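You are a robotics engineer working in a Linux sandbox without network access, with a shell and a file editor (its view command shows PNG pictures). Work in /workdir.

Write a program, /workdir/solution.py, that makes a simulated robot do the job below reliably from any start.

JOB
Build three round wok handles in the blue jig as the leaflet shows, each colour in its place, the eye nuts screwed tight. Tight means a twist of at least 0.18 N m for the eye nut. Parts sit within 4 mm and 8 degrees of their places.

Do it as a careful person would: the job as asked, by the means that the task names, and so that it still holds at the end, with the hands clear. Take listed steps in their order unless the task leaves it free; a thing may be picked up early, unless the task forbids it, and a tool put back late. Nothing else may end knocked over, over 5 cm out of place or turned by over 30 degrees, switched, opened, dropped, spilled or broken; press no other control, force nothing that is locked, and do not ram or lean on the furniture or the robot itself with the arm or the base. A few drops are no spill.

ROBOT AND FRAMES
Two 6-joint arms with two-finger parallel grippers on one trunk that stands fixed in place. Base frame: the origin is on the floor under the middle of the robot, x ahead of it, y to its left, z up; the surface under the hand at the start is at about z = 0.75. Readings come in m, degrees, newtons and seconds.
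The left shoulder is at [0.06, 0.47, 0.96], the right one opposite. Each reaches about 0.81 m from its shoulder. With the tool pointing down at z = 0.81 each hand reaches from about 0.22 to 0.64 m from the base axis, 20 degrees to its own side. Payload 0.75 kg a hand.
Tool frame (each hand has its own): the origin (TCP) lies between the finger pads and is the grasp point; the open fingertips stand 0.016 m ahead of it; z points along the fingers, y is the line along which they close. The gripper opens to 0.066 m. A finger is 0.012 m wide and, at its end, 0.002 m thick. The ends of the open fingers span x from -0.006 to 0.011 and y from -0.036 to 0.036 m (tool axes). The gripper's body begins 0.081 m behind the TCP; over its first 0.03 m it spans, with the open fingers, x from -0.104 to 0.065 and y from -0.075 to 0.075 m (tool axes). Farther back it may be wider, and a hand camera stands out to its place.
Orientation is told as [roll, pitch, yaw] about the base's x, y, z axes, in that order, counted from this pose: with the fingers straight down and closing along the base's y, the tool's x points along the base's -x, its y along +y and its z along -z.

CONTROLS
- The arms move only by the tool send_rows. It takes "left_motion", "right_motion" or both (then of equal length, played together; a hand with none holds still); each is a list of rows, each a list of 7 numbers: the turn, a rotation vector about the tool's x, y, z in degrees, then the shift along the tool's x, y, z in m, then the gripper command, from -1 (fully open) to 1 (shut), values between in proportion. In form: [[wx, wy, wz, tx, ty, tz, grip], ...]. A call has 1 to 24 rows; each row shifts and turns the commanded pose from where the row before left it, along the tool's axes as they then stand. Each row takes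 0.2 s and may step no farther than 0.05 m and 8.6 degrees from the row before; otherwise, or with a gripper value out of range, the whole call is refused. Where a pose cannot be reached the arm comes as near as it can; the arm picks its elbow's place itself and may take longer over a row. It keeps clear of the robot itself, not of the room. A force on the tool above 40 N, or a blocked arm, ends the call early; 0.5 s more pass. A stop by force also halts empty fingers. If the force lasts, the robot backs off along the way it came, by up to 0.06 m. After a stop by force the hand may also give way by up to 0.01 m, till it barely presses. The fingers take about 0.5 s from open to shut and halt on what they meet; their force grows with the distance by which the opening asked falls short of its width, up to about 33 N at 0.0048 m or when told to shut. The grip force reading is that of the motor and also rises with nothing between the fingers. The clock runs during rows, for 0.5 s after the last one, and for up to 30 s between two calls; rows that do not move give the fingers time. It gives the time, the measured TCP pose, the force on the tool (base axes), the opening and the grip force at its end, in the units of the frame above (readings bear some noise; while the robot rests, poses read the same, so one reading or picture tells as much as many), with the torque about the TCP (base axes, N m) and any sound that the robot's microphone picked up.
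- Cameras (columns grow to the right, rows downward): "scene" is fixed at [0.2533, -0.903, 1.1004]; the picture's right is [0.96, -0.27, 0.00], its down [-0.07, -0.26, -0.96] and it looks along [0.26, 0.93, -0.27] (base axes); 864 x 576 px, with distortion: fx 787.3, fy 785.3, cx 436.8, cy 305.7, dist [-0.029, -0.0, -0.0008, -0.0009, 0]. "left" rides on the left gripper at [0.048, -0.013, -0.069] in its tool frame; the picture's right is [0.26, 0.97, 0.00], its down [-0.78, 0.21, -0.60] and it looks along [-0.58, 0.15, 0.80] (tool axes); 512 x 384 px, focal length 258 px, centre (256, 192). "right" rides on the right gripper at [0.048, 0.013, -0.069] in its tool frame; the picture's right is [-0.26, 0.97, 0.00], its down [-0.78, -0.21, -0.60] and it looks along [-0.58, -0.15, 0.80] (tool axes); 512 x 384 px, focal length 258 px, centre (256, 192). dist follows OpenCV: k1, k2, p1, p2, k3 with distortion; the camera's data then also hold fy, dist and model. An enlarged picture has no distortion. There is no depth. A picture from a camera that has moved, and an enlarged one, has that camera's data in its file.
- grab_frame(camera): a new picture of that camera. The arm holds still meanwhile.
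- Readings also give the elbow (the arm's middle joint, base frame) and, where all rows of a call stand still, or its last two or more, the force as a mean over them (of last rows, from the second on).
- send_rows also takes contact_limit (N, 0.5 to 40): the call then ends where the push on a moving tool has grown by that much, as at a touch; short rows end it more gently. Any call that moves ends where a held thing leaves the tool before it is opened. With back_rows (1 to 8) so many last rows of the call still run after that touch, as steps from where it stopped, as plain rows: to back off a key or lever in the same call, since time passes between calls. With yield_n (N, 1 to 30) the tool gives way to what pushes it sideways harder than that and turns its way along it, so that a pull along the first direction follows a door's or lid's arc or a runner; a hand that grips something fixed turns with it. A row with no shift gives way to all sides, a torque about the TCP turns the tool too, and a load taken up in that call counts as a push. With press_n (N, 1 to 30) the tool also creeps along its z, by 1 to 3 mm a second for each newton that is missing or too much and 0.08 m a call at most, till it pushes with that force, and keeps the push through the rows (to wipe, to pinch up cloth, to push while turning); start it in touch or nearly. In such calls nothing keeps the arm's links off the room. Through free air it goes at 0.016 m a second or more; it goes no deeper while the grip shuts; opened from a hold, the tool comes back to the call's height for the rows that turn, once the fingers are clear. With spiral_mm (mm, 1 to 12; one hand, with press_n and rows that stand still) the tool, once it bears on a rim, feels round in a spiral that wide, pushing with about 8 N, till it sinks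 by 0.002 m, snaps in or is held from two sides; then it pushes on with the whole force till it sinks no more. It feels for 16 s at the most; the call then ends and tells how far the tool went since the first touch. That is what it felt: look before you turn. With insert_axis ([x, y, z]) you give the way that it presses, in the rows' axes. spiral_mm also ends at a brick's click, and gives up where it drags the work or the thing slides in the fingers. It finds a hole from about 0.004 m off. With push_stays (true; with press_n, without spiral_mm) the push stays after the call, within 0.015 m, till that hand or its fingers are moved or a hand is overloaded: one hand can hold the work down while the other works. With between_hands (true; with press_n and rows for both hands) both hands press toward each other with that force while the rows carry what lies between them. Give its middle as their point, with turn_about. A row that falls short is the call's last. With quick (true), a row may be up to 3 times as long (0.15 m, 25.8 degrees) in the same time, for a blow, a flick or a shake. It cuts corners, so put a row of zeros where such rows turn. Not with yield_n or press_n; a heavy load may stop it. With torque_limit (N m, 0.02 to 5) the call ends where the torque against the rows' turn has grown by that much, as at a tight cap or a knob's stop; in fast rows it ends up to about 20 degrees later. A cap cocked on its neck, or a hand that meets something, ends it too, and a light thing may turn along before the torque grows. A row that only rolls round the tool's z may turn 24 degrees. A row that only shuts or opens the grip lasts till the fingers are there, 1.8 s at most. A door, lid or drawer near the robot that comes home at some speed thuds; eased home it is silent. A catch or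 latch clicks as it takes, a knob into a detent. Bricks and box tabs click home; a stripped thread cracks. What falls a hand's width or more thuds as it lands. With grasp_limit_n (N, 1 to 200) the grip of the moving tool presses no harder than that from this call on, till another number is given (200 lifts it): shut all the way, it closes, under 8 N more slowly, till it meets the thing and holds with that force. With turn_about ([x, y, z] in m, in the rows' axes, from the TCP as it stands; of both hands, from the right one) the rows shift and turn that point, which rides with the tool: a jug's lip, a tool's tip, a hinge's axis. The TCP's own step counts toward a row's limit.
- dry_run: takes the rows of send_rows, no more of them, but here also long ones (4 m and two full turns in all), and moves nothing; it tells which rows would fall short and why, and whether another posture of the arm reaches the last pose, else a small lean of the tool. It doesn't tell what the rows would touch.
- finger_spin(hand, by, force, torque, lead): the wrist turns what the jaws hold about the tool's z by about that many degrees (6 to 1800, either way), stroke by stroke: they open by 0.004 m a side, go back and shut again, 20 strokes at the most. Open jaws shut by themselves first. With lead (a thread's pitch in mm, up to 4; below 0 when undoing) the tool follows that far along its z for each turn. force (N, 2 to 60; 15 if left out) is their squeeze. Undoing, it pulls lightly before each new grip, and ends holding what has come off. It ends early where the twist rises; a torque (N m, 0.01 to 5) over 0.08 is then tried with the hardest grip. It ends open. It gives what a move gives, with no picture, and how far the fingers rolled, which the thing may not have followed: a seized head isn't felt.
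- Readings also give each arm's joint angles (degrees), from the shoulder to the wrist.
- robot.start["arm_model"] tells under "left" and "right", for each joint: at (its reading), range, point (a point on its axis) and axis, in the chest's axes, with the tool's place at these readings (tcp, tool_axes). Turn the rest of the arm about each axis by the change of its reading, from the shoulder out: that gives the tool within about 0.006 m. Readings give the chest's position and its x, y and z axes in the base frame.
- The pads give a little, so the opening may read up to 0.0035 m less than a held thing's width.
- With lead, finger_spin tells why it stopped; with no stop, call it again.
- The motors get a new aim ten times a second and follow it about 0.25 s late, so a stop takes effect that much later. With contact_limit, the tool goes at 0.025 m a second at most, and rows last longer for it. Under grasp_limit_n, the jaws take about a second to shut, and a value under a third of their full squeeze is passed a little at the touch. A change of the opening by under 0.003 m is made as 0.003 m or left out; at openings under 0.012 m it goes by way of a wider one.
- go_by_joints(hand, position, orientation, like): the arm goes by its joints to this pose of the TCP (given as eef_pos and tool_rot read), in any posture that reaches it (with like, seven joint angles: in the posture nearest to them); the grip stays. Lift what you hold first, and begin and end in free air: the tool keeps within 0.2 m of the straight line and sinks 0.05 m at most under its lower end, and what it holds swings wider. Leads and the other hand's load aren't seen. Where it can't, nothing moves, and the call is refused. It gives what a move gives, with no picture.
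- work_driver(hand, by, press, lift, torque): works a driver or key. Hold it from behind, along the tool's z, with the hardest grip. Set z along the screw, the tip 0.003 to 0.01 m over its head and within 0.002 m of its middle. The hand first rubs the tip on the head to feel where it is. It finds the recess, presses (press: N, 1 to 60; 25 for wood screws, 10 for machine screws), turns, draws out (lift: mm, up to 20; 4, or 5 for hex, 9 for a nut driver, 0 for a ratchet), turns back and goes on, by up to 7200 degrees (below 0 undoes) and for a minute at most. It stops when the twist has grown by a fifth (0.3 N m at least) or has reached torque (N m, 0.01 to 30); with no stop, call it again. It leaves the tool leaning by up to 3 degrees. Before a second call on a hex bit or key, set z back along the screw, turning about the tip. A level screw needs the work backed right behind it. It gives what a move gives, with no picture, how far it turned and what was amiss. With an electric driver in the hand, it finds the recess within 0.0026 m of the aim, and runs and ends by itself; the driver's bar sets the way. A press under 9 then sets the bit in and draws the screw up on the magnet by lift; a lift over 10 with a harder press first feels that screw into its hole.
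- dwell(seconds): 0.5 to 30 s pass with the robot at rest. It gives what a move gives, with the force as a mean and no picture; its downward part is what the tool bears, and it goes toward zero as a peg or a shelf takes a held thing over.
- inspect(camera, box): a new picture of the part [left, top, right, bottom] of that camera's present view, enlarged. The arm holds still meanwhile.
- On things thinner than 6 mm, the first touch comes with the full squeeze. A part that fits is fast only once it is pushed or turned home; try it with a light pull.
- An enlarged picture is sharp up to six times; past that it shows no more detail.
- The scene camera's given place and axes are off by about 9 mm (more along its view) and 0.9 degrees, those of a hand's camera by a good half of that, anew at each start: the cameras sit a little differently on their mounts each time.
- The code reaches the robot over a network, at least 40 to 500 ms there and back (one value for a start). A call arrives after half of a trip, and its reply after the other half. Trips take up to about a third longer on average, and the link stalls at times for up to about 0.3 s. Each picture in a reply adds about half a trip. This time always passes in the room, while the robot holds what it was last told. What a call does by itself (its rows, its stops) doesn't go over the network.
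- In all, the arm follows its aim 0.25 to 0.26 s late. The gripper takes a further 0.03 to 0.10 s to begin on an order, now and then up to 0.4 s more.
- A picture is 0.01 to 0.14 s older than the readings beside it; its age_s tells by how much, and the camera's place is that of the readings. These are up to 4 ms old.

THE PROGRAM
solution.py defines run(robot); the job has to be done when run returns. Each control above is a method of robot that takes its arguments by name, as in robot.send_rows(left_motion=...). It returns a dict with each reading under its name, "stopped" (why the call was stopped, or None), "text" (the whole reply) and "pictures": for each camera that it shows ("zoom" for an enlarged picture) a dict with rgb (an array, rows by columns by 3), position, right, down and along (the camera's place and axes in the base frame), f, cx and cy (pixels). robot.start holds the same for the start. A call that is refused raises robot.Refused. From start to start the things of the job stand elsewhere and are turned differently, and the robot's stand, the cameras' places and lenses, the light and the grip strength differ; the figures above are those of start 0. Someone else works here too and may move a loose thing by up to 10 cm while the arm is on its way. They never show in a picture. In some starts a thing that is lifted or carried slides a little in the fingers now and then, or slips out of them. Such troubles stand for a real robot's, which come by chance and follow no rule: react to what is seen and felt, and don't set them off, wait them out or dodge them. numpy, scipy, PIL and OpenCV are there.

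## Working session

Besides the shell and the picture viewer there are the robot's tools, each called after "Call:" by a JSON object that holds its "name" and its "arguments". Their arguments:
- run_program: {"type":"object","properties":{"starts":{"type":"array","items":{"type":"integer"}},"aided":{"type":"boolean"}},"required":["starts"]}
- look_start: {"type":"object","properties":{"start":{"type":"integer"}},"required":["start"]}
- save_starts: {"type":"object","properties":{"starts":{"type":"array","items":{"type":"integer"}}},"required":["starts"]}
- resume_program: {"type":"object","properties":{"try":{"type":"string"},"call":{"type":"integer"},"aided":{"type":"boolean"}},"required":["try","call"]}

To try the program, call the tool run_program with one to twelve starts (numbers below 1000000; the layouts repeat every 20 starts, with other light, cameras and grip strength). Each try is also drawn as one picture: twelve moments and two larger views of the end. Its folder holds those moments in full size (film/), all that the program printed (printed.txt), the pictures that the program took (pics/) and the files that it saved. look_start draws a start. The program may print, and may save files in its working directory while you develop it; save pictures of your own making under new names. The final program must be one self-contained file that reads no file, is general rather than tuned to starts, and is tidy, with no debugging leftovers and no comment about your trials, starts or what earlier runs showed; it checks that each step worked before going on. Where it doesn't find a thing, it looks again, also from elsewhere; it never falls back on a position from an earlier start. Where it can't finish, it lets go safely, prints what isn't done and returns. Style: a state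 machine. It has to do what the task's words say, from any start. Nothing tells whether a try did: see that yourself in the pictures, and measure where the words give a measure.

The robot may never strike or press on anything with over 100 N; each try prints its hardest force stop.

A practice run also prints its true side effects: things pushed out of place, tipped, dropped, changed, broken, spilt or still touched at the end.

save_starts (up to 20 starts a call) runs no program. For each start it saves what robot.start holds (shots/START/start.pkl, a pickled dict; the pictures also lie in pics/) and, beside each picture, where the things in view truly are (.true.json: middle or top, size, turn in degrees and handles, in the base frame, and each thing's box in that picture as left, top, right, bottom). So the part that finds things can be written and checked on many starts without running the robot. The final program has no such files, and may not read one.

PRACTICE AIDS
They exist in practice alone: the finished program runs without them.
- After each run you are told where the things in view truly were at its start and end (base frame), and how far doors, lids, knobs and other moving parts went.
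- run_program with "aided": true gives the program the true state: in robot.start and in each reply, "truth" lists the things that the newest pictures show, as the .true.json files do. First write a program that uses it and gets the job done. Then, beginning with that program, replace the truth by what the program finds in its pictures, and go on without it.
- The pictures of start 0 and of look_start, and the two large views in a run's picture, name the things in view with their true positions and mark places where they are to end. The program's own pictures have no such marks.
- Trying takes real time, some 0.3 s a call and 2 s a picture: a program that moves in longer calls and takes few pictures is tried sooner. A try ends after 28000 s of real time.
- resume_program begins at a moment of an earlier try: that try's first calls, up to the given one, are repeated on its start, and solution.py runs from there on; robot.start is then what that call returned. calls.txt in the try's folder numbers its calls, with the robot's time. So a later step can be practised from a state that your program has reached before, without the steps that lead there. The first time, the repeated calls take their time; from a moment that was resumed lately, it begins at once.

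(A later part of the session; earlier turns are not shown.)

View /workdir/runs/047_start209/film.png

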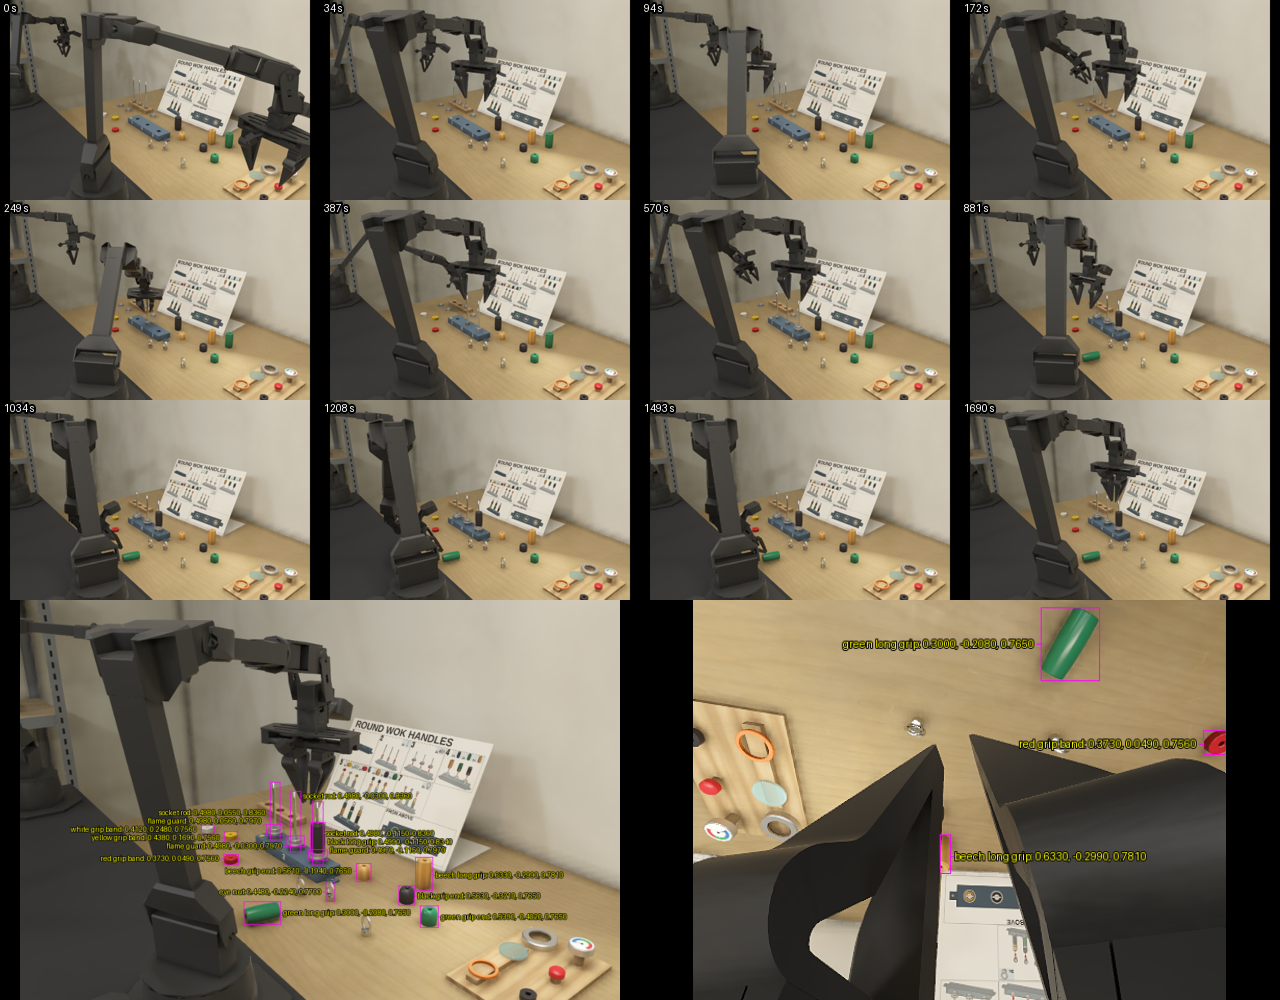

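```bash
cd /workdir && sed -n 799,1168p solution.py
```

```text
class Part:
    """A part as last seen; it has no pose while it is missing. Its place is the jig's pocket that it is in or over, if any.

    Its false leads are the poses in which it was sighted, but then not confirmed or not reached."""

    def __init__(self, kind, colour):
        self.kind, self.colour, self.pose, self.place, self.false_leads = kind, colour, None, None, []

    def __str__(self):
        return "%s %s" % (self.colour, self.kind.name)

    @property
    def foot(self):
        return self.pose[:3, 3]

    @property
    def yaw(self):
        return yaw_of(self.pose)

    @property
    def middle(self):
        return middle_of(self.kind.shape, self.pose)

    def skin(self):
        return apply(self.pose, self.kind.shape.skin)


def middle_of(shape, pose):
    return apply(pose, UP * shape.middle_height)


def is_fallen(pose):
    return pose[2, 2] < np.cos(12 * DEG)


def upright(foot, yaw):
    return frame(foot, turn(UP * yaw))


def lying(kind, spot, azimuth):
    """The pose of a fallen part with its middle over the spot and its top toward the azimuth."""
    axes = turn(UP * (azimuth + np.pi / 2)) @ turn((np.pi / 2 - kind.repose.slope, 0, 0))
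    return frame(spot + UP * kind.repose.height - axes[:, 2] * (1, 1, 0) * kind.shape.middle_height, axes)


def pinch(point, floor, reach, azimuth, lean):
    """The tool's pose that has the fingertips that far past a point, or above it if they would get below the floor."""
    axes = hand_axes(azimuth, lean)
    height = max(point[2], floor + 4.9 * MM * abs(np.sin(lean)) + reach * np.cos(lean))
    return frame((*point[:2], height) - axes @ (3.4 * MM, 0, 15.7 * MM - reach), axes)


def grip_pose(kind, foot, azimuth, lean):
    """The tool's pose for a grip on an upright part."""
    return pinch(foot, foot[2] + kind.tips, kind.reach, azimuth, lean)


def held_in_cramped_room(kind):
    """The kind with the grip for where room is short: across a nut's ring, or else higher up and with the jaws less wide."""
    if kind is NUTS:
        return kind._replace(opening=kind.repose.girth + 14 * MM, girth=kind.repose.girth)
    return kind._replace(tips=max(kind.tips, 0.45 * kind.shape.height), opening=kind.opening - 5 * MM)


def backed_off(pose, distance):
    return pose @ frame((0, 0, -distance))


class Hand:
    """The room that a hand and its load take up, as convex lumps in the tool's frame."""
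    RAIL, HOUSING, WRIST = [(-19, 22), (-75, 75), (-100, -67)], [(-104, -20), (-24, 24), (-136, -100)], [(-34, 32), (-32, 32), (-230, -95)]

    def __init__(self, arm, width, load=None):
        camera = [(15, 66), arm.told_mount[1, 3] / MM + np.array([-19, 19]), (-100, -62)]
        body = [np.array(list(product(*spans))) * MM for spans in (self.RAIL, self.HOUSING, self.WRIST, camera)]
        loads = [] if load is None else [load]
        self.lumps, self.aloft = body + Fingers(width).both(Fingers.BULK), np.vstack(body + loads)
        self.faces = [np.unique(ConvexHull(lump).equations.round(6), axis=0) for lump in self.lumps + loads]

    def skin(self, pose):
        return apply(pose, np.vstack([(lump[:, None] + lump).reshape(-1, 3) / 2 for lump in self.lumps]))

    def clearance(self, pose, obstacles):
        near = apply(inverse(pose), obstacles[np.linalg.norm(obstacles - pose[:3, 3], axis=1) < 0.26])
        gaps = [(near @ faces[:, :3].T + faces[:, 3]).max(1).min(initial=1) for faces in self.faces]
        return min(gaps + [apply(pose, self.aloft)[:, 2].min() - TABLE])


def descent(arm, hand, pose, obstacles, wanted, step):
    """How much of the wanted way straight down is free for the hand, and leaves its wrist bent enough to back off."""
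    depth = 0
    while depth + step < wanted and hand.clearance(moved(pose, -UP * (depth + step)), obstacles) > 9 * MM:
        depth += step
    while depth > 0 and not arm.can_take(backed_off(moved(pose, -UP * depth), STAND_OFF), 7 * DEG):
        depth = max(0, depth - 15 * MM)
    return depth


def strain(arm, hand, poses, obstacles):
    """How awkward these poses are for an arm; infinite if it cannot take them or they touch something."""
    stretch, twist = max(arm.stretch(pose) for pose in poses), wrapped(jaw_heading(poses[0]) - arm.bearing(poses[0][:3, 3]))
    if stretch > arm.FULL_STRETCH or abs(twist) > 125 * DEG:
        return np.inf
    gap = min(hand.clearance(pose, obstacles) for pose in poses)
    if gap < MM or not all(arm.can_take(pose) for pose in (poses[0], poses[-1])):
        return np.inf
    excesses = 3.5 - gap / (4 * MM), 6 - gap / (0.5 * MM), (stretch - 0.55) / 0.012, (stretch - 0.582) / 0.003, abs(twist) / (50 * DEG)
    return sum(max(0, excess) ** 2 for excess in excesses)


def raised(arm, pose, height, back=0.0):
    """The pose at that height or above, drawn back toward the shoulder as far as asked and as the reach needs."""
    inward = -heading(arm.bearing(pose[:3, 3]))
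    pose = moved(pose, UP * max(0, height - pose[2, 3]) + inward * back)
    return moved(pose, inward * 1.2 * max(0, arm.stretch(pose) - 0.57))


def passing(way):
    for a, b in zip(way, way[1:]):
        for share in np.linspace(0, 1, steps_needed(a, b, 12 * MM, 5 * DEG) + 1):
            yield between(a, b, share)


def ways_to(arm, goal):
    """Ways up, across and down to the goal, the shortest first. Then the same with the wrist turning the way its stops allow."""
    start, first, last = arm.pose, arm.joints + arm.offsets, arm.posture(goal)
    ways = [[start, raised(arm, start, height, back), raised(arm, goal, height, ahead), goal]
            for height in np.arange(0.8, 1.11, 0.05) for back in (0, 0.1) for ahead in (0, 0.1)]
    ways.sort(key=lambda way: sum(np.linalg.norm(a[:3, 3] - b[:3, 3]) for a, b in zip(way, way[1:])))
    yield from ways
    turns = [(share, arm.chain(first + share * (last - first))[:3, :3]) for share in (1 / 3, 2 / 3)]
    for _, up, over, _ in ways if abs(last - first)[5] > 90 * DEG else ():
        yield [start, up, *(frame(between(up, over, share)[:3, 3], axes) for share, axes in turns), over, goal]


def route(arm, hand, goal, obstacles, margin=22 * MM):
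    """Poses that lead the hand to the goal with the most room, up to the margin, and by the shortest such way."""
    ends = [(pose[:3, 3], hand.clearance(pose, obstacles) - 2 * MM) for pose in (arm.pose, goal)]

    def lack(pose):
        wanted = min([margin] + [gap + 0.2 * np.linalg.norm(pose[:3, 3] - point) for point, gap in ends])
        return wanted - hand.clearance(pose, obstacles)

    best = (np.inf, None)
    for way in ways_to(arm, goal) if arm.stretch(goal) < arm.FULL_STRETCH + 4 * MM else ():
        worst, poses = 0, []
        for pose in passing(way):
            worst, poses = max(worst, lack(pose)), poses + [pose]
            if worst >= best[0]:
                break
        if worst < best[0] and all(arm.can_take(pose, 8 * DEG) for pose in way[1:-1]) and arm.can_pass(poses):
            best = worst, way
        if best[0] == 0:
            break
    if best[0] > margin:
        raise Trouble("there is no free way for the %s hand" % arm.side)
    return [b for a, b in zip(best[1], best[1][1:]) if b is goal or abs(difference(a, b)).max() > 2 * MM]


# ---------------------------------------------------------------- finding the parts

TILE, GRID = 40 * MM, 2.5 * MM
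# How much lighter, redder and bluer than the table the top of a part looks.
TINTS = {"steel": (0.25, -0.14, 0.28), "chrome": (0, 0, 0), "white": (0.55, -0.14, 0.28), "black": (-0.65, -0.1, 0.28),
         "red": (-0.42, 1.2, 0.33), "yellow": (-0.06, 0, -1.2), "green": (-0.36, -0.85, -0.03), "beech": (0.18, 0.05, -0.17)}


def best_views(views, point, count):
    """The nearest views that have the point well in sight; none if it is only seen from afar."""
    def distance(view):
        return np.linalg.norm(view.camera[:3, 3] - point)

    around = point + np.vstack([corners(15 * MM, 15 * MM, UP * 15 * MM), np.zeros(3)])
    showing = sorted((view for view in views if view.shows(view.pixels(around)).all()), key=distance)
    return showing[:count] if showing and distance(showing[0]) < 0.52 else []


def votes(views, shape, pose, shifts):
    """How well the views agree that the shape has this pose, for each of these shifts of it."""
    scores = []
    for view in views:
        to_camera = inverse(view.camera)
        points, _, normals = contour(Sight(view, shape, to_camera @ pose), 5)
        pixels = view.project(apply(to_camera, apply(pose, points) + shifts[:, None]))
        u, v = np.clip(pixels.round().astype(int), 0, np.subtract(view.free.shape[::-1], 1)).T
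        if len(points) > 7:
            scores.append(view.edge_maps()[direction_bins(normals)[:, None], v, u].mean(0) / 255)
    return np.sum(scores, axis=0) / (len(scores) + 0.5) if scores else np.zeros(len(shifts))


def standing_stances(kind):
    """The poses in which a part may stand at the origin."""
    return [upright(UP * RACK_FLOOR * (kind is RODS), yaw) for yaw in (np.arange(0, np.pi, np.pi / 6) if kind is NUTS else [0])]


def search_step(kind):
    """The angle between the stances that a search tries."""
    return 5 * MM / max(kind.shape.height / 2, 0.02)


def lying_stances(kind):
    """The poses in which a part may lie at the origin."""
    azimuths = np.arange(0, np.pi if kind.repose.reversible else 2 * np.pi, search_step(kind))
    return [lying(kind, np.zeros(3), azimuth) for azimuth in ([0] if kind is GUARDS else azimuths)]


def leaning_stances(kind):
    """The poses in which a part at the origin may touch the table while something else props it up."""
    step, stances = 1.4 * search_step(kind), []
    least, most = (70, 110) if kind is RODS else (20, 85 if kind.repose.reversible else 165)
    for tilt in np.arange(least * DEG, most * DEG, step):
        for yaw in np.arange(0, 2 * np.pi, step / np.sin(tilt)):
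            pose = frame(axes=turn(UP * yaw) @ turn((tilt, 0, 0)))
            stances.append(moved(pose, -np.r_[middle_of(kind.shape, pose)[:2], apply(pose, kind.shape.skin)[:, 2].min()]))
    return stances


def likely_poses(views, shape, stances, tiles):
    """The poses that the pictures' edges suggest for a shape that rests in one of these stances, the best first."""
    steps = np.arange(-TILE / 2, TILE / 2, GRID) + GRID / 2
    shifts, found = np.array(list(product(steps, steps, [0]))), []
    for tile in tiles:
        near = best_views(views, tile, 4)
        scores = np.array([votes(near, shape, moved(stance, tile), shifts) for stance in stances])
        if scores.max() > 0.4:
            spots, best = tile + shifts[scores.argmax(1)], np.argsort(-scores.max(1))[:1 + len(stances) // 15]
            found.append((scores.max(), spots[best[0]], [moved(stances[k], spots[k]) for k in best]))
    found.sort(key=lambda entry: -entry[0])
    apart = [poses for k, (_, spot, poses) in enumerate(found) if all(level_distance(spot, other[1]) > 0.02 for other in found[:k])]
    return [pose for poses in apart[:20] for pose in poses]


def shifted_on_table(shape, pose, step):
    """The pose with the shape's middle shifted by a step's first three values, and turned about the upright by the last."""
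    middle = middle_of(shape, pose)
    return upright(middle + step[:3], step[3]) @ moved(pose, -middle)


def resting(view, shape, guess, reach, by_size=False):
    """The step from the guess to where one picture shows a resting shape, and the support for that.

    Its distance is told by the table's height or, in a close picture, by its size."""
    tilt, spin = (5 * DEG, 1e-5) if is_fallen(guess) else (0.3 * DEG, 10 * DEG if shape is NUT else 1e-5)
    expected, eye = middle_of(shape, guess), view.camera[:3, 3]
    found = [sighting(view, shape, moved(guess, unit(expected - eye) * depth * MM), reach, tilt, spin, (10 if by_size else 2) * MM)
             for depth in ((0, -8, 8, -16, 16) if by_size else (0,))]
    pose, support = max(found, key=lambda entry: entry[1])
    middle, leeway = middle_of(shape, pose), 6 * MM * by_size
    height = np.clip(middle[2], expected[2] - leeway, expected[2] + leeway)
    return np.r_[eye + (middle - eye) * (height - eye[2]) / (middle - eye)[2] - expected, difference(guess, pose)[5]], support


def spun_sighting(view, shape, guess, reach, spins):
    """The best sighting of a shape that may be turned about its axis by about one of these angles; the first is the likeliest."""
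    found = [sighting(view, shape, guess @ upright((0, 0, 0), spin * DEG), reach, 2 * DEG, 4 * DEG if shape.period else 1e-5)
             for spin in spins]
    return max(found, key=lambda entry: entry[1] + 0.03 * (entry is found[0]))


def colour_mismatch(view, part, pose):
    """Near 0 if the picture shows the part's colour at this pose, and 1 or more if it shows another."""
    shape, middle = part.kind.shape, middle_of(part.kind.shape, pose)
    if abs(pose[2, 2]) < 0.7:
        own = view.colour_at(circle(5 * MM, middle + UP * shape.radius, 2 * MM)[0])
    else:
        own = view.colour_at(apply(pose, circle(8.5 * MM, UP * shape.height * (pose[2, 2] > 0), 2 * MM)[0]))
    around = view.colour_at(np.vstack([circle(radius, (*middle[:2], TABLE), 5 * MM)[0] for radius in (0.03, 0.045, 0.06)]))
    red, green, blue = np.log(own / around)
    tint = np.array(TINTS[part.colour])
    mismatch = np.linalg.norm(tint - ((red + green + blue) / 3, red - green, blue - green)) / (0.2 + 0.3 * np.linalg.norm(tint))
    if shape is ROD or shape is NUT and is_fallen(pose) or np.isnan(mismatch):
        return 0
    glinting = shape is GUARD and abs(pose[2, 2]) < 0.98
    return mismatch / 2 if glinting else mismatch


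def examine(views, shape, guess):
    """The pose and support that these views together give to a shape that rests near the guess."""
    steps, supports = zip(*[resting(view, shape, guess, 3 * MM) for view in views])
    step = np.average(steps, axis=0, weights=np.square(supports) + 1e-9)
    return shifted_on_table(shape, guess, step), np.sum(supports) / (len(views) + 0.3)


def find_parts(views, parts, searches, margin):
    """Gives a pose to each of the parts that has none yet and that the views show plainly, by that margin.

    Each search is a function that gives the stances to try, the tiles to try them on, and a handicap."""
    options = []
    for kind, (stances, tiles, handicap) in product(LEAFLET, searches):
        missing = [part for part in parts if part.kind is kind and part.pose is None]
        for guess in likely_poses(views, kind.shape, stances(kind), tiles) if missing else ():
            if near := best_views(views, guess[:3, 3], 5):
                pose, support = examine(near, kind.shape, guess)
                for part in missing:
                    mismatch = np.median([colour_mismatch(view, part, pose) for view in near])
                    letdowns = sum(alike(lead, pose, 15 * MM, 30 * DEG) for lead in part.false_leads)
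                    options.append((support - handicap - 0.1 * mismatch ** 2 - 0.08 * letdowns, part, pose))
    for merit, part, pose in sorted(options, key=lambda option: -option[0]):
        taken = [other.middle for other in parts if other.pose is not None]
        free = all(level_distance(middle, middle_of(part.kind.shape, pose)) > 0.02 for middle in taken)
        if merit > part.kind.plain + margin and part.pose is None and free:
            part.pose = pose


def in_fingers(view, shape, guess):
    """The pose in the tool's frame of a held shape, which may have slid or swung from the guess, and its support."""
    mount, pads = view.arm.mount, np.array([3, 0, 8]) * MM
    doubt = [3 * MM, 0.5 * MM, 3 * MM, 1 * DEG, 2.5 * DEG, 1 * DEG, 2 * DEG if shape is NUT else 1e-5]

    def sight(pose):
        return Sight(view, shape, inverse(mount) @ pose)

    def shifted(pose):
        return moved(pose, mount[:3, :3] @ best_shift(sight(pose), 5 * MM) * (1, 0, 1))

    def promise(pose):
        _, pixels, normals = contour(sight(pose))
        u, v = pixels.round().astype(int).T
        return np.sum(view.edge_maps()[direction_bins(normals), v, u] / 255 - 0.25)

    def fitted(start):
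        """The fitted pose, its support, and its evidence: that grows with the length of outline that is borne out."""
        def pose(values):
            return nudge(values) @ start @ frame(axes=turn(UP * values[6]))

        fit = fit_edges(lambda values: [sight(pose(values))], doubt, reaches=(5, 4, 3, 2, 1.5, 1.2, 1))
        support = np.nan_to_num(fit.support[0])
        return pose(fit.values), support, (support - 0.15) * len(contour(sight(pose(fit.values)))[0])

    pose, support, evidence = fitted(shifted(guess))
    if support < 0.65:
        slides = np.arange(0, shape.height - apply(inverse(guess), pads)[2] + 6 * MM, 6 * MM)
        slid = [shifted(frame(pads, turn((0, swing * DEG, 0))) @ moved(guess @ frame(-UP * slide), -pads))
                for slide in slides for swing in (0, 10, -10, 20, -20, 32, -32)]
        deeper = [shifted(moved(guess, mount[:3, 2] * (depth, 0, depth))) for depth in (-5 * MM, 5 * MM)]
        other = max(map(fitted, sorted(slid, key=promise)[-4:] + deeper), key=lambda entry: entry[2])
        if other[1] > support + 0.15 and other[2] > 1.25 * evidence:
            return other[:2]
    return pose, support


# ---------------------------------------------------------------- the bench

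# One carry of a part: with which arm and grip, to which pose, and to which of the jig's places (None: the table).
Move = namedtuple("Move", "cost arm part grip target place")
Post = namedtuple("Post", "cost arm pose")
NO_MOVE, RELAY_COST = Move(np.inf, *[None] * 5), 8


def cheapest(moves):
    return min(moves, key=lambda move: move.cost, default=NO_MOVE)


def all_ways(kind):
    """The ways to take a fallen part, in degrees: the hand's lean, its swing from the part's axis and its bank about that."""
    leans = (-30, -15, 0, 15, 30, 42)
    if kind is GUARDS:
        return list(product(leans, range(0, 360, 15), [0]))
    by_the_sides = product(leans, (0, 180), [0] if kind is NUTS else (0, -15, 15, -30, 30))
    by_the_ends = product(leans, (90, 270) if kind.shape.height < 45 * MM else (), [0])
    return [*by_the_sides, *by_the_ends]


def steep_ways(kind):
    """The ways to take a fallen part that let the hand stand it up."""
    if kind is GUARDS:
        return [(-46, swing, 0) for swing in range(0, 360, 15)]
    return [(sign * lean, swing, 0) for lean in (43, 46, 49) for sign, swing in ((-1, 0), (1, 180))]
```

```bash
cd /workdir && sed -n 1169,1620p solution.py
```

```text
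class Bench:
    """What is known of the jig, the parts and the hands, and the ways to move and look among them."""
    HOVER, LIFT, HEADROOM = 13 * MM, 40 * MM, 0.95
    TIPPING, TIPPING_HEIGHT = 64 * DEG, 44 * MM

    def __init__(self, robot):
        self.robot = robot
        self.arms = [Arm(robot, side) for side in ("left", "right")]
        self.parts = [Part(kind, colour) for kind in LEAFLET for colour in kind.colours]
        self.jig, self.fixtures, self.views, self.rounds = None, np.zeros((0, 3)), [], 0
        self.move, self.in_hand = NO_MOVE, None

    # ---- where things are

    def other(self, arm):
        return self.arms[arm is self.arms[0]]

    def nearest(self, point):
        return min(self.arms, key=lambda arm: level_distance(arm.shoulder, point))

    def seat(self, kind, place):
        return moved(self.jig @ frame(JIG.mouth(place)), UP * (JIG.floor - JIG.height + kind.seat))

    def entry(self, kind, place):
        """Where the foot of a part meets the pocket or the rod's tip."""
        return apply(self.jig, JIG.mouth(place)) if kind is RODS else apply(self.seat(RODS, place), UP * ROD.height)

    def seated(self, kind, place):
        return next((part for part in self.parts if part.kind is kind and part.place == place), None)

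    def missing(self):
        return [part for part in self.parts if part.pose is None]

    def obstacles(self, but=None):
        return np.vstack([self.fixtures] + [part.skin() for part in self.parts if part is not but and part.pose is not None])

    def hand(self, arm):
        loaded = self.in_hand is not None and arm is self.move.arm
        return Hand(arm, arm.width, apply(self.in_hand, self.move.part.kind.shape.skin[::3]) if loaded else None)

    def surroundings(self, arm):
        other = self.other(arm)
        return np.vstack([self.obstacles(None if self.in_hand is None else self.move.part), self.hand(other).skin(other.pose)])

    def tiles(self, middle, reach):
        """The middles of the bare table's tiles that are within reach of a point and of an arm."""
        tiles = np.array(list(product(np.arange(0.22, 0.8, TILE), np.arange(-0.6, 0.5, TILE), [TABLE])))
        under_jig = (abs(apply(inverse(self.jig), tiles)[:, :2]) < (JIG.half_x - TILE / 3, JIG.half_y - TILE / 3)).all(1)
        next_door = level_distance(tiles[:, None] + (0, TILE / 2, 0), self.jig[:3, 3] + NEXT_WORKPLACE).min(1) < 11 * MM
        reachable = np.min([level_distance(tiles, arm.shoulder) for arm in self.arms], axis=0) < 0.79
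        return tiles[reachable & ~under_jig & ~next_door & (level_distance(tiles, middle) < reach)]

    # ---- getting about

    def check_hold(self):
        if self.in_hand is not None:
            _, arm, part, grip, _, _ = self.move
            part.pose = arm.pose @ self.in_hand
            if not grip.girth - min(5 * MM, 0.7 * grip.girth) < arm.width < grip.girth + 3 * MM:
                self.in_hand = None
                raise Trouble("the %s is not in the fingers" % part)

    def travel(self, arm, goal):
        """Takes a hand to the goal around everything else. The joints' friction can feign a push, so a stop is tried again."""
        for pace in (0.04, 0.02, 0.01):
            if alike(arm.pose, goal, 15 * MM, 5 * DEG):
                return
            arm.go(*route(arm, self.hand(arm), goal, self.surroundings(arm)), pace=pace)
            self.check_hold()
        if not alike(arm.pose, goal, 25 * MM, 10 * DEG):
            raise Trouble("the %s arm is stopped on its way" % arm.side)

    def park(self, arm):
        side = np.sign(arm.shoulder[1])
        self.travel(arm, frame((0.33, side * 0.33, 1.03), hand_axes(-side * 25 * DEG, 0)))

    def posts(self, arm, point, slant, more_obstacles=()):
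        """Free poses from which a hand's camera has a close view of the point, the best one for each direction."""
        hand, obstacles, posts = Hand(arm, arm.OPENING), np.vstack([self.surroundings(arm), *more_obstacles]), []
        screens = self.obstacles()
        screens = screens[(level_distance(screens, point) > 0.03) & (screens[:, 2] > point[2] + 3 * MM)] - point
        for swing in np.arange(-60, 61, 15) * DEG:
            ways = product(np.array([0, 7, 14]) * DEG, (0.24, 0.28, 0.32, 0.38))
            for cost, extra, distance in sorted((extra + 4 * distance, extra, distance) for extra, distance in ways):
                pose = arm.viewing(point, hand_axes(arm.bearing(point) + swing, slant + extra), distance, -6 * DEG)
                if hand.clearance(pose, obstacles) > 25 * MM and arm.can_take(pose, stretch=arm.EASY_STRETCH):
                    ray = unit((pose @ arm.mount)[:3, 3] - point)
                    screened = (np.linalg.norm(np.cross(screens, ray), axis=1) < 14 * MM) & (screens @ ray > 0)
                    posts.append(Post(cost + 0.6 * abs(swing) + 3 * screened.any(), arm, pose))
                    break
        return sorted(posts, key=lambda post: post.cost)

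    def crossed_posts(self, pairs, point, choice):
        """One of the best of these pairs of posts, by how handy they are and how squarely their views of the point cross."""
        def cost(pair):
            first, second = (unit((point - (post.pose @ post.arm.mount)[:3, 3]) * (1, 1, 0)) for post in pair)
            return pair[0].cost + pair[1].cost + 3 * (first @ second) ** 2

        best = sorted(pairs, key=cost)[:3]
        return list(best[choice % len(best)])

    def watch(self, post, point):
        """An enlarged picture of the point from a post."""
        holder = self.other(post.arm)
        post.arm.set_jaws(post.arm.OPENING)
        self.travel(post.arm, post.pose)
        view = post.arm.look(point, np.clip(np.linalg.norm((post.pose @ post.arm.mount)[:3, 3] - point) / 0.075, 3, 5))
        view.leave_out_fingers(holder.pose, holder.width)
        return view

    def glance(self, arm, point, swing, lean, distance):
        """Adds a picture of the point from high above, taken from the free pose that is nearest to the one asked for."""
        hand, obstacles = Hand(arm, arm.OPENING), self.surroundings(arm)
        changes = product(np.arange(0, 0.19, 0.03), np.arange(0, 41, 5) * DEG)
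        for farther, extra in sorted(changes, key=lambda change: 4 * change[0] + change[1]):
            pose = arm.viewing(point, hand_axes(arm.bearing(point) + swing, lean + extra), distance + farther, 16 * DEG)
            if (pose[2, 3] > self.HEADROOM and hand.clearance(pose, obstacles) > 25 * MM
                    and arm.can_take(pose, 20 * DEG, arm.EASY_STRETCH)):
                arm.set_jaws(arm.OPENING)
                self.travel(arm, pose)
                self.views.append(arm.look())
                return

    def look_around(self):
        """Adds pictures of the whole bench, from other angles in each round."""
        spots = (0.34, 0.38), (0.5, 0.38), (0.66, 0.36), (0.66, 0.2), (0.5, 0.2), (0.34, 0.26), (0.34, 0.12), (0.38, 0), (0.62, 0.03)
        for arm in self.arms:
            self.park(self.other(arm))
            for k, (x, y) in enumerate(spots):
                swing = (-1) ** (k + self.rounds) * (15 + 7 * self.rounds % 20) * DEG
                self.glance(arm, np.array([x, np.sign(arm.shoulder[1]) * y - 0.06, TABLE]), swing, -10 * DEG, 0.33)
        self.rounds += 1

    # ---- choosing a move

    def best_move(self, arm, part, target, place, more_obstacles=(), cramped=False):
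        """The least awkward way for that arm to bring the part to the target."""
        kind, held, best = part.kind, held_in_cramped_room(part.kind) if cramped else part.kind, NO_MOVE
        if max(level_distance(arm.shoulder, pose[:3, 3]) for pose in (part.pose, target)) > 0.79:
            return best
        hand, obstacles = Hand(arm, held.opening), np.vstack([self.obstacles(part), *more_obstacles])
        foot = target[:3, 3] if place is None or kind is RODS else self.entry(kind, place) - UP * 12 * MM
        swings = np.arange(-105, 106, 15) * DEG
        if kind is NUTS:
            azimuths = part.yaw + np.array([0, np.pi]) + cramped * np.pi / 2
        else:
            azimuths = arm.bearing(part.foot) + (np.r_[swings, swings + 7.5 * DEG] if cramped else swings)
        keyed = place is not None if kind is RODS else place is None and kind is NUTS

        def cost(point, azimuth, lean, rise, drop=0.0):
            grip = grip_pose(held, point, azimuth, lean)
            total = strain(arm, hand, [grip, backed_off(grip, STAND_OFF / 2), moved(grip, UP * rise)], obstacles)
            return total + ((drop - descent(arm, hand, grip, obstacles, drop, 15 * MM)) / 0.06) ** 2 if total < best.cost else total

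        for lean in np.arange(kind.leans[0], kind.leans[3] + 1e-6, 4 * DEG):
            least = ((lean - kind.leans[1]) / (12 * DEG)) ** 2 + 10 * (lean > kind.leans[2] + DEG) + 6 * cramped
            if least > best.cost:
                continue
            if keyed:
                turns = yaw_of(target) - part.yaw + np.arange(0, 2 * np.pi, kind.shape.period)
                endings = [min((cost(foot, azimuth + by, lean, 35 * MM), azimuth + by) for by in turns) for azimuth in azimuths]
            else:
                lasts = arm.bearing(foot) + (swings[8:10] if kind is NUTS else swings[3:-3] if place is not None else swings[1:-1])
                endings = [min((cost(foot, last, lean, 25 * MM, foot[2] - target[2, 3]), last) for last in lasts)] * len(azimuths)
            for azimuth, (ending, last) in zip(azimuths, endings):
                total = least + ending
                total += cost(part.foot, azimuth, lean, self.LIFT) if total < best.cost else 0
                if total < best.cost:
                    grip = Grip(inverse(part.pose) @ grip_pose(held, part.foot, azimuth, lean), held.opening, held.girth)
                    best = Move(total, arm, part, grip, upright(target[:3, 3], part.yaw + last - azimuth), place)
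        return best

    def free_spots(self, part, arms, distance=0.42):
        """Points on the table with room around them, about that far from the shoulders of these arms, the best first."""
        obstacles = self.obstacles(part)
        spots = [np.array([x, y, TABLE]) for x in np.arange(0.31, 0.44, 0.02) for y in self.jig[1, 3] + np.arange(-0.37, 0.36, 0.02)]
        spots.sort(key=lambda spot: 0.3 * max(abs(level_distance(spot, arm.shoulder) - distance) for arm in arms)
                   - min(level_distance(obstacles, spot).min(), 0.075))
        return spots[:6]

    def stations(self, part, arms):
        """Poses in which a part can wait on the table for any of these arms."""
        return [upright(spot, np.mean([arm.bearing(spot) % np.pi for arm in arms])) for spot in self.free_spots(part, arms)]

    def any_move(self, part, target, place):
        """The best move of the part to the target, by either arm and with either grip."""
        return cheapest(self.best_move(arm, part, target, place, cramped=cramped) for arm in self.arms for cramped in (False, True))

    def early_move(self):
        """A move that fetches a part from where the growing handles would bar the way to it, if there is such a part."""
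        for part in self.parts:
            if part.kind is not RODS and part.foot[0] > self.jig[0, 3]:
                steps = [kind for kind in LEAFLET if kind.seat <= part.kind.seat]
                handles = [apply(self.seat(kind, place), kind.shape.skin) for kind in steps for place in range(3)]
                move = self.best_move(self.nearest(part.foot), part, self.stations(part, [self.nearest(part.foot)])[0], None)
                if move.cost > RELAY_COST:
                    move = cheapest([move, self.any_move(part, self.stations(part, self.arms)[0], None)])
                if move.cost < np.inf and move.cost + 3 < self.best_move(move.arm, part, move.target, None, handles).cost:
                    return move
        return NO_MOVE

    def clearing_move(self, part):
        """A move that takes away a standing neighbour of the part."""
        standing = [other for other in self.parts if other.kind is not RODS and other.place is None and not is_fallen(other.pose)]
        return cheapest(self.any_move(other, self.stations(other, self.arms)[0], None)
                        for other in standing if other is not part and level_distance(other.middle, part.middle) < 0.08)

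    def followed_by(self, first, choose_second):
        """The move, with the cost added of the one that must follow it."""
        part, pose = first.part, first.part.pose
        part.pose = first.target
        second = choose_second()
        part.pose = pose
        return first._replace(cost=first.cost + RELAY_COST + second.cost)

    def next_move(self, part, place, spare_pockets):
        """The first move on the part's easiest way to its place: straight there, or to where the other arm takes over."""
        goal = self.seat(part.kind, place)
        best = cheapest(self.best_move(arm, part, goal, place) for arm in self.arms)
        if part.kind is RODS:
            stations = [(self.seat(RODS, pocket), pocket) for pocket in spare_pockets]
        else:
            stations = [(station, None) for station in self.stations(part, self.arms)]
        for station in stations if best.cost > RELAY_COST else ():
            first = self.best_move(self.nearest(part.foot), part, *station)
            if first.cost > 2 * RELAY_COST:
                first = self.any_move(part, *station)
            if first.cost + RELAY_COST < best.cost:
                best = cheapest([best, self.followed_by(first, lambda: self.best_move(self.nearest(goal[:3, 3]), part, goal, place))])
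        return best

    # ---- choosing a move for a part that has fallen over or slid

    def takes(self, arm, part, pose, ways):
        """The grips, each with its cost, by which the arm can take the part where it lies in that pose."""
        kind, obstacles, azimuth = part.kind, self.obstacles(part), yaw_of(pose) - np.pi / 2
        for lean, swing, bank in ways:
            by_the_ends = kind is not GUARDS and swing % 180 > 0
            waist, girth = (kind.shape.middle_height, kind.shape.height) if by_the_ends else (kind.repose.waist, kind.repose.girth)
            point, opening = apply(pose, UP * waist), girth + 13 * MM
            tool = frame(point, turn(pose[:3, 2] * bank * DEG)) @ pinch(np.zeros(3), -1, 6 * MM, azimuth + swing * DEG, lean * DEG)
            lowest = apply(tool, np.vstack(Fingers(opening).both(Fingers.BULK)))[:, 2].min()
            tool = moved(tool, UP * max(0, TABLE + 0.5 * MM - lowest))
            askew = np.arcsin(min(1, abs(tool[:3, 1] @ pose[:3, 2]))) - by_the_ends * np.pi / 2
            cost = strain(arm, Hand(arm, opening), [tool, moved(tool, UP * self.LIFT), backed_off(tool, STAND_OFF)], obstacles)
            if cost < np.inf and abs(askew) < 18 * DEG:
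                yield cost + abs(lean) / 60 + abs(bank) / 10 + 2 * by_the_ends, Grip(inverse(pose) @ tool, opening, girth)

    def standing_room(self, arm, part, grip):
        """Poses in which the arm might stand the part on the table.

        No hand can turn a guard right over, so one that is held upside down is let go where it tips onto its flange."""
        spots = [spot for distance in (0.42, 0.52, 0.62) for spot in self.free_spots(part, [arm], distance)[::3]]
        poses = [upright(spot, yaw) for spot in spots for yaw in np.arange(0, 2 * np.pi, 15 * DEG)]
        if part.kind is GUARDS and grip.pose[2, 2] > 0:
            tippings = [frame(UP * self.TIPPING_HEIGHT, turn(grip.pose[:3, 1] * way * self.TIPPING)) for way in (-1, 1)]
            return [pose @ tipping for pose in poses for tipping in tippings]
        return poses

    def lying_room(self, arm, part, grip):
        """Poses in which the arm might lay the part on the table: if there are any, those from which it can stand it up."""
        swings = np.radians(range(-180, 180, 30) if part.kind is GUARDS else range(-60, 61, 30))
        spots = self.free_spots(part, [arm], 0.38)[::5]
        poses = [lying(part.kind, spot, arm.bearing(spot) + swing) for spot in spots for swing in swings]
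        return [pose for pose in poses if any(cost < RELAY_COST for cost, _ in self.takes(arm, part, pose, steep_ways(part.kind)))] or poses

    def put_down(self, arm, part, grip, room):
        """The best of the moves that put the part, held with that grip, down in one of the poses that room gives."""
        hand, obstacles, moves = Hand(arm, grip.opening), self.obstacles(part), []
        for target in room(arm, part, grip):
            tool = target @ grip.pose
            cost = strain(arm, hand, [tool, moved(tool, UP * 25 * MM), backed_off(tool, STAND_OFF)], obstacles)
            if cost < np.inf and level_distance(apply(target, part.kind.shape.skin[::7])[:, None], obstacles).min() > 15 * MM:
                moves.append(Move(cost, arm, part, grip, target, None))
        return cheapest(moves)

    def shift_fallen(self, part, ways, room):
        """The best move of a fallen part, taken in one of these ways, into that room."""
        moves = []
        for arm in self.arms:
            for cost, grip in sorted(self.takes(arm, part, part.pose, ways), key=lambda take: take[0])[:4]:
                move = self.put_down(arm, part, grip, room)
                moves.append(move._replace(cost=move.cost + cost))
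        return cheapest(moves)

    def righting_move(self, part):
        """The move that stands a fallen part up, or that first lays it where this is easier."""
        def stand_up():
            return self.shift_fallen(part, (all_ways if part.pose[2, 2] > 0.7 else steep_ways)(part.kind), self.standing_room)

        best = stand_up()
        if part.kind.repose.reversible:
            pose, part.pose = part.pose, part.pose @ frame(UP * part.kind.shape.height, turn((0, np.pi, 0)))
            other = stand_up()
            best, part.pose = (other, part.pose) if other.cost < best.cost else (best, pose)
        if best.cost > 2 * RELAY_COST:
            first = self.shift_fallen(part, all_ways(part.kind), self.lying_room)
            if first.cost < np.inf:
                best = cheapest([best, self.followed_by(first, stand_up)])
        return best


# ---------------------------------------------------------------- the job

class Builder(Bench):
    """A state machine: each state is a method that does one step, checks it and returns the next state."""
    TIGHT, SLOT, ROUND_RING = 0.42, 5 * MM, 50 * MM
    PITCH, THREAD, SHORT_STROKE, STALL = 1 * MM, 6.25 * 360 * DEG, 60 * DEG, 25 * DEG
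    MOST_TROUBLES, MOST_SEARCHES, MOST_STROKES = 16, 4, 40

    def __init__(self, robot):
        super().__init__(robot)
        self.order, self.tight, self.eyes = [0, 1, 2], set(), []
        self.troubles, self.searches, self.misses, self.looks, self.strokes, self.turned = 0, 0, 0, 0, 0, 0
        self.bias, self.begun, self.resisted, self.twisted = np.zeros(3), False, False, False

    def step(self, state):
        try:
            return state()
        except (Trouble, self.robot.Refused, np.linalg.LinAlgError) as trouble:
            print("Trouble:", trouble)
            self.troubles += 1
            if state == self.clear_hands:
                return self.report
            return self.recover if self.troubles < self.MOST_TROUBLES + 2 * (self.in_hand is not None) else self.clear_hands

    def work(self):
        state = self.study_fingers
        while state is not None:
            state = self.step(state)

    # ---- getting to know the bench

    def study_fingers(self):
        for arm in self.arms:
            self.park(arm)
        for arm in self.arms:
            side = np.sign(arm.shoulder[1])
            for x, y in ((0.45, 0.27), (0.38, 0.2), (0.5, 0.35)):
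                self.travel(arm, frame((x, side * y, 1.02), hand_axes(-side * 30 * DEG, -10 * DEG)))
                views = []
                for width in (0.024, arm.OPENING):
                    arm.set_jaws(width)
                    views += [arm.look(), arm.look(apply(arm.pose, (3 * MM, 0, 8 * MM)), 2)]
                if find_mount(arm, views):
                    break
            else:
                raise Trouble("the %s camera does not make out the fingers" % arm.side)
        return self.survey

    def survey(self):
        self.views = []
        self.look_around()
        jig = find_jig(self.views)
        if jig is None:
            raise Trouble("the jig is not in sight")
        for arm in self.arms[::-1]:
            self.park(self.other(arm))
            for swing, lean in ((0, 0), (50, 15), (80, 0), (50, -20), (0, -22), (-50, -20), (-80, 0), (-50, 15), (0, 25)):
                self.glance(arm, apply(jig, UP * JIG.height), swing * DEG, lean * DEG, 0.25)
        self.jig = calibrate(self.arms, self.views, jig)
        if self.jig is None:
            raise Trouble("the jig cannot be measured")
        self.fixtures = np.vstack([apply(self.jig, JIG.skin()), self.jig[:3, 3] + NEXT_WORKPLACE])
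        return self.take_stock

    def find_missing(self, tiles):
        """Looks for the missing parts in the pictures, asking less after each search that has failed.

        Once the work has begun, they may also lie on the table or lean on something."""
        searches = [(standing_stances, tiles, 0)]
        if self.begun:
            searches.append((lying_stances, tiles, 0))
            find_parts(self.views, self.parts, searches, 0.1)
            searches.append((leaning_stances, tiles[level_distance(tiles[:, None], self.obstacles()).min(1) < TILE], 0.05))
        find_parts(self.views, self.parts, searches, -0.03 * self.searches)

    def take_stock(self):
        self.find_missing(self.tiles(self.jig[:3, 3], np.inf))
        if self.missing():
            print("Not in sight:", ", ".join(map(str, self.missing())))
            return self.search_everywhere
        if not self.begun:
            rods = np.array([part.foot for part in self.parts if part.kind is RODS])
            self.fixtures = np.vstack([self.fixtures] + [circle(0.025, foot + UP * 0.016, 8 * MM)[0] for foot in rods])
            self.order.sort(key=lambda place: -level_distance(self.entry(RODS, place), rods.mean(0)))
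        self.begun, self.searches = True, 0
        return self.plan

    def plan(self):
        self.move, self.strokes, self.turned, self.resisted, self.twisted = NO_MOVE, 0, 0, False, False
        kind = next((kind for kind in LEAFLET if not all(self.seated(kind, place) for place in self.order)), None)
        if kind is None or self.troubles >= self.MOST_TROUBLES:
            return self.clear_hands
        if self.missing():
            return self.search_everywhere
        for part in self.parts:
            if is_fallen(part.pose):
                return self.begin(self.righting_move(part), part)
        if all(part.place is None for part in self.parts) and (move := self.early_move()).cost < np.inf:
            return self.begin(move, move.part)
        places = [place for place in self.order if not self.seated(kind, place)]
        for place in places:
            later = self.order[self.order.index(place) + 1:] if kind is RODS else []
            spare = [pocket for pocket in later if pocket in places]
            parts = [part for part in self.parts
                     if part.kind is kind and part.colour == kind.colours[place] and part.place in [None] + later]
            move = cheapest(self.next_move(part, place, spare) for part in parts)
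            if move.cost < np.inf:
                break
        return self.begin(move, parts[0])

    def begin(self, move, part):
        self.move = move if move.cost < np.inf else self.clearing_move(part)
        if self.move.cost == np.inf:
            self.lose_track(part, "is out of both hands' reach")
        return self.approach

    def lose_track(self, part, reason):
        self.move = NO_MOVE._replace(part=part)
        part.false_leads.append(part.pose)
        raise Trouble("the %s %s" % (part, reason))

    # ---- taking a part

    def approach(self):
        _, arm, part, grip, _, _ = self.move
        self.park(self.other(arm))
        self.travel(arm, backed_off(part.pose @ grip.pose, STAND_OFF))
        arm.set_jaws(grip.opening)
        view = arm.look() if part.kind is RODS else arm.look(part.middle, 2)
        if part.place is not None:
            view.leave_out(apply(self.seat(RODS, part.place), corners(9 * MM, 9 * MM, 0)))
        step, support = resting(view, part.kind.shape, part.pose, 16 * MM, by_size=part.kind.shape not in (ROD, NUT))
        if support < 0.8 * part.kind.plain:
            part.false_leads.append(part.pose)
            raise Trouble("the %s is not where it was" % part)
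        part.pose = shifted_on_table(part.kind.shape, part.pose, step)
        as_planned = np.hypot(*step[:2]) < 14 * MM and arm.stretch(part.pose @ grip.pose) < arm.FULL_STRETCH + 3 * MM
        return self.grasp if as_planned else self.plan

    def grasp(self):
        """Shuts the jaws on the part, a little higher each time they meet something wider than its girth, and lifts it."""
        _, arm, part, grip, _, _ = self.move
        tool = part.pose @ grip.pose
        arm.go(backed_off(tool, 16 * MM), pace=0.02)
        arm.settle(backed_off(tool, 10 * MM), 1.5 * MM, 4 * MM)
        for rise in (0, 2 * MM, 4 * MM):
            arm.set_jaws(grip.opening)
            arm.settle(moved(tool, UP * rise), 1.5 * MM, 1.2 * MM)
            arm.shut()
            if arm.width < grip.girth + 3 * MM:
```

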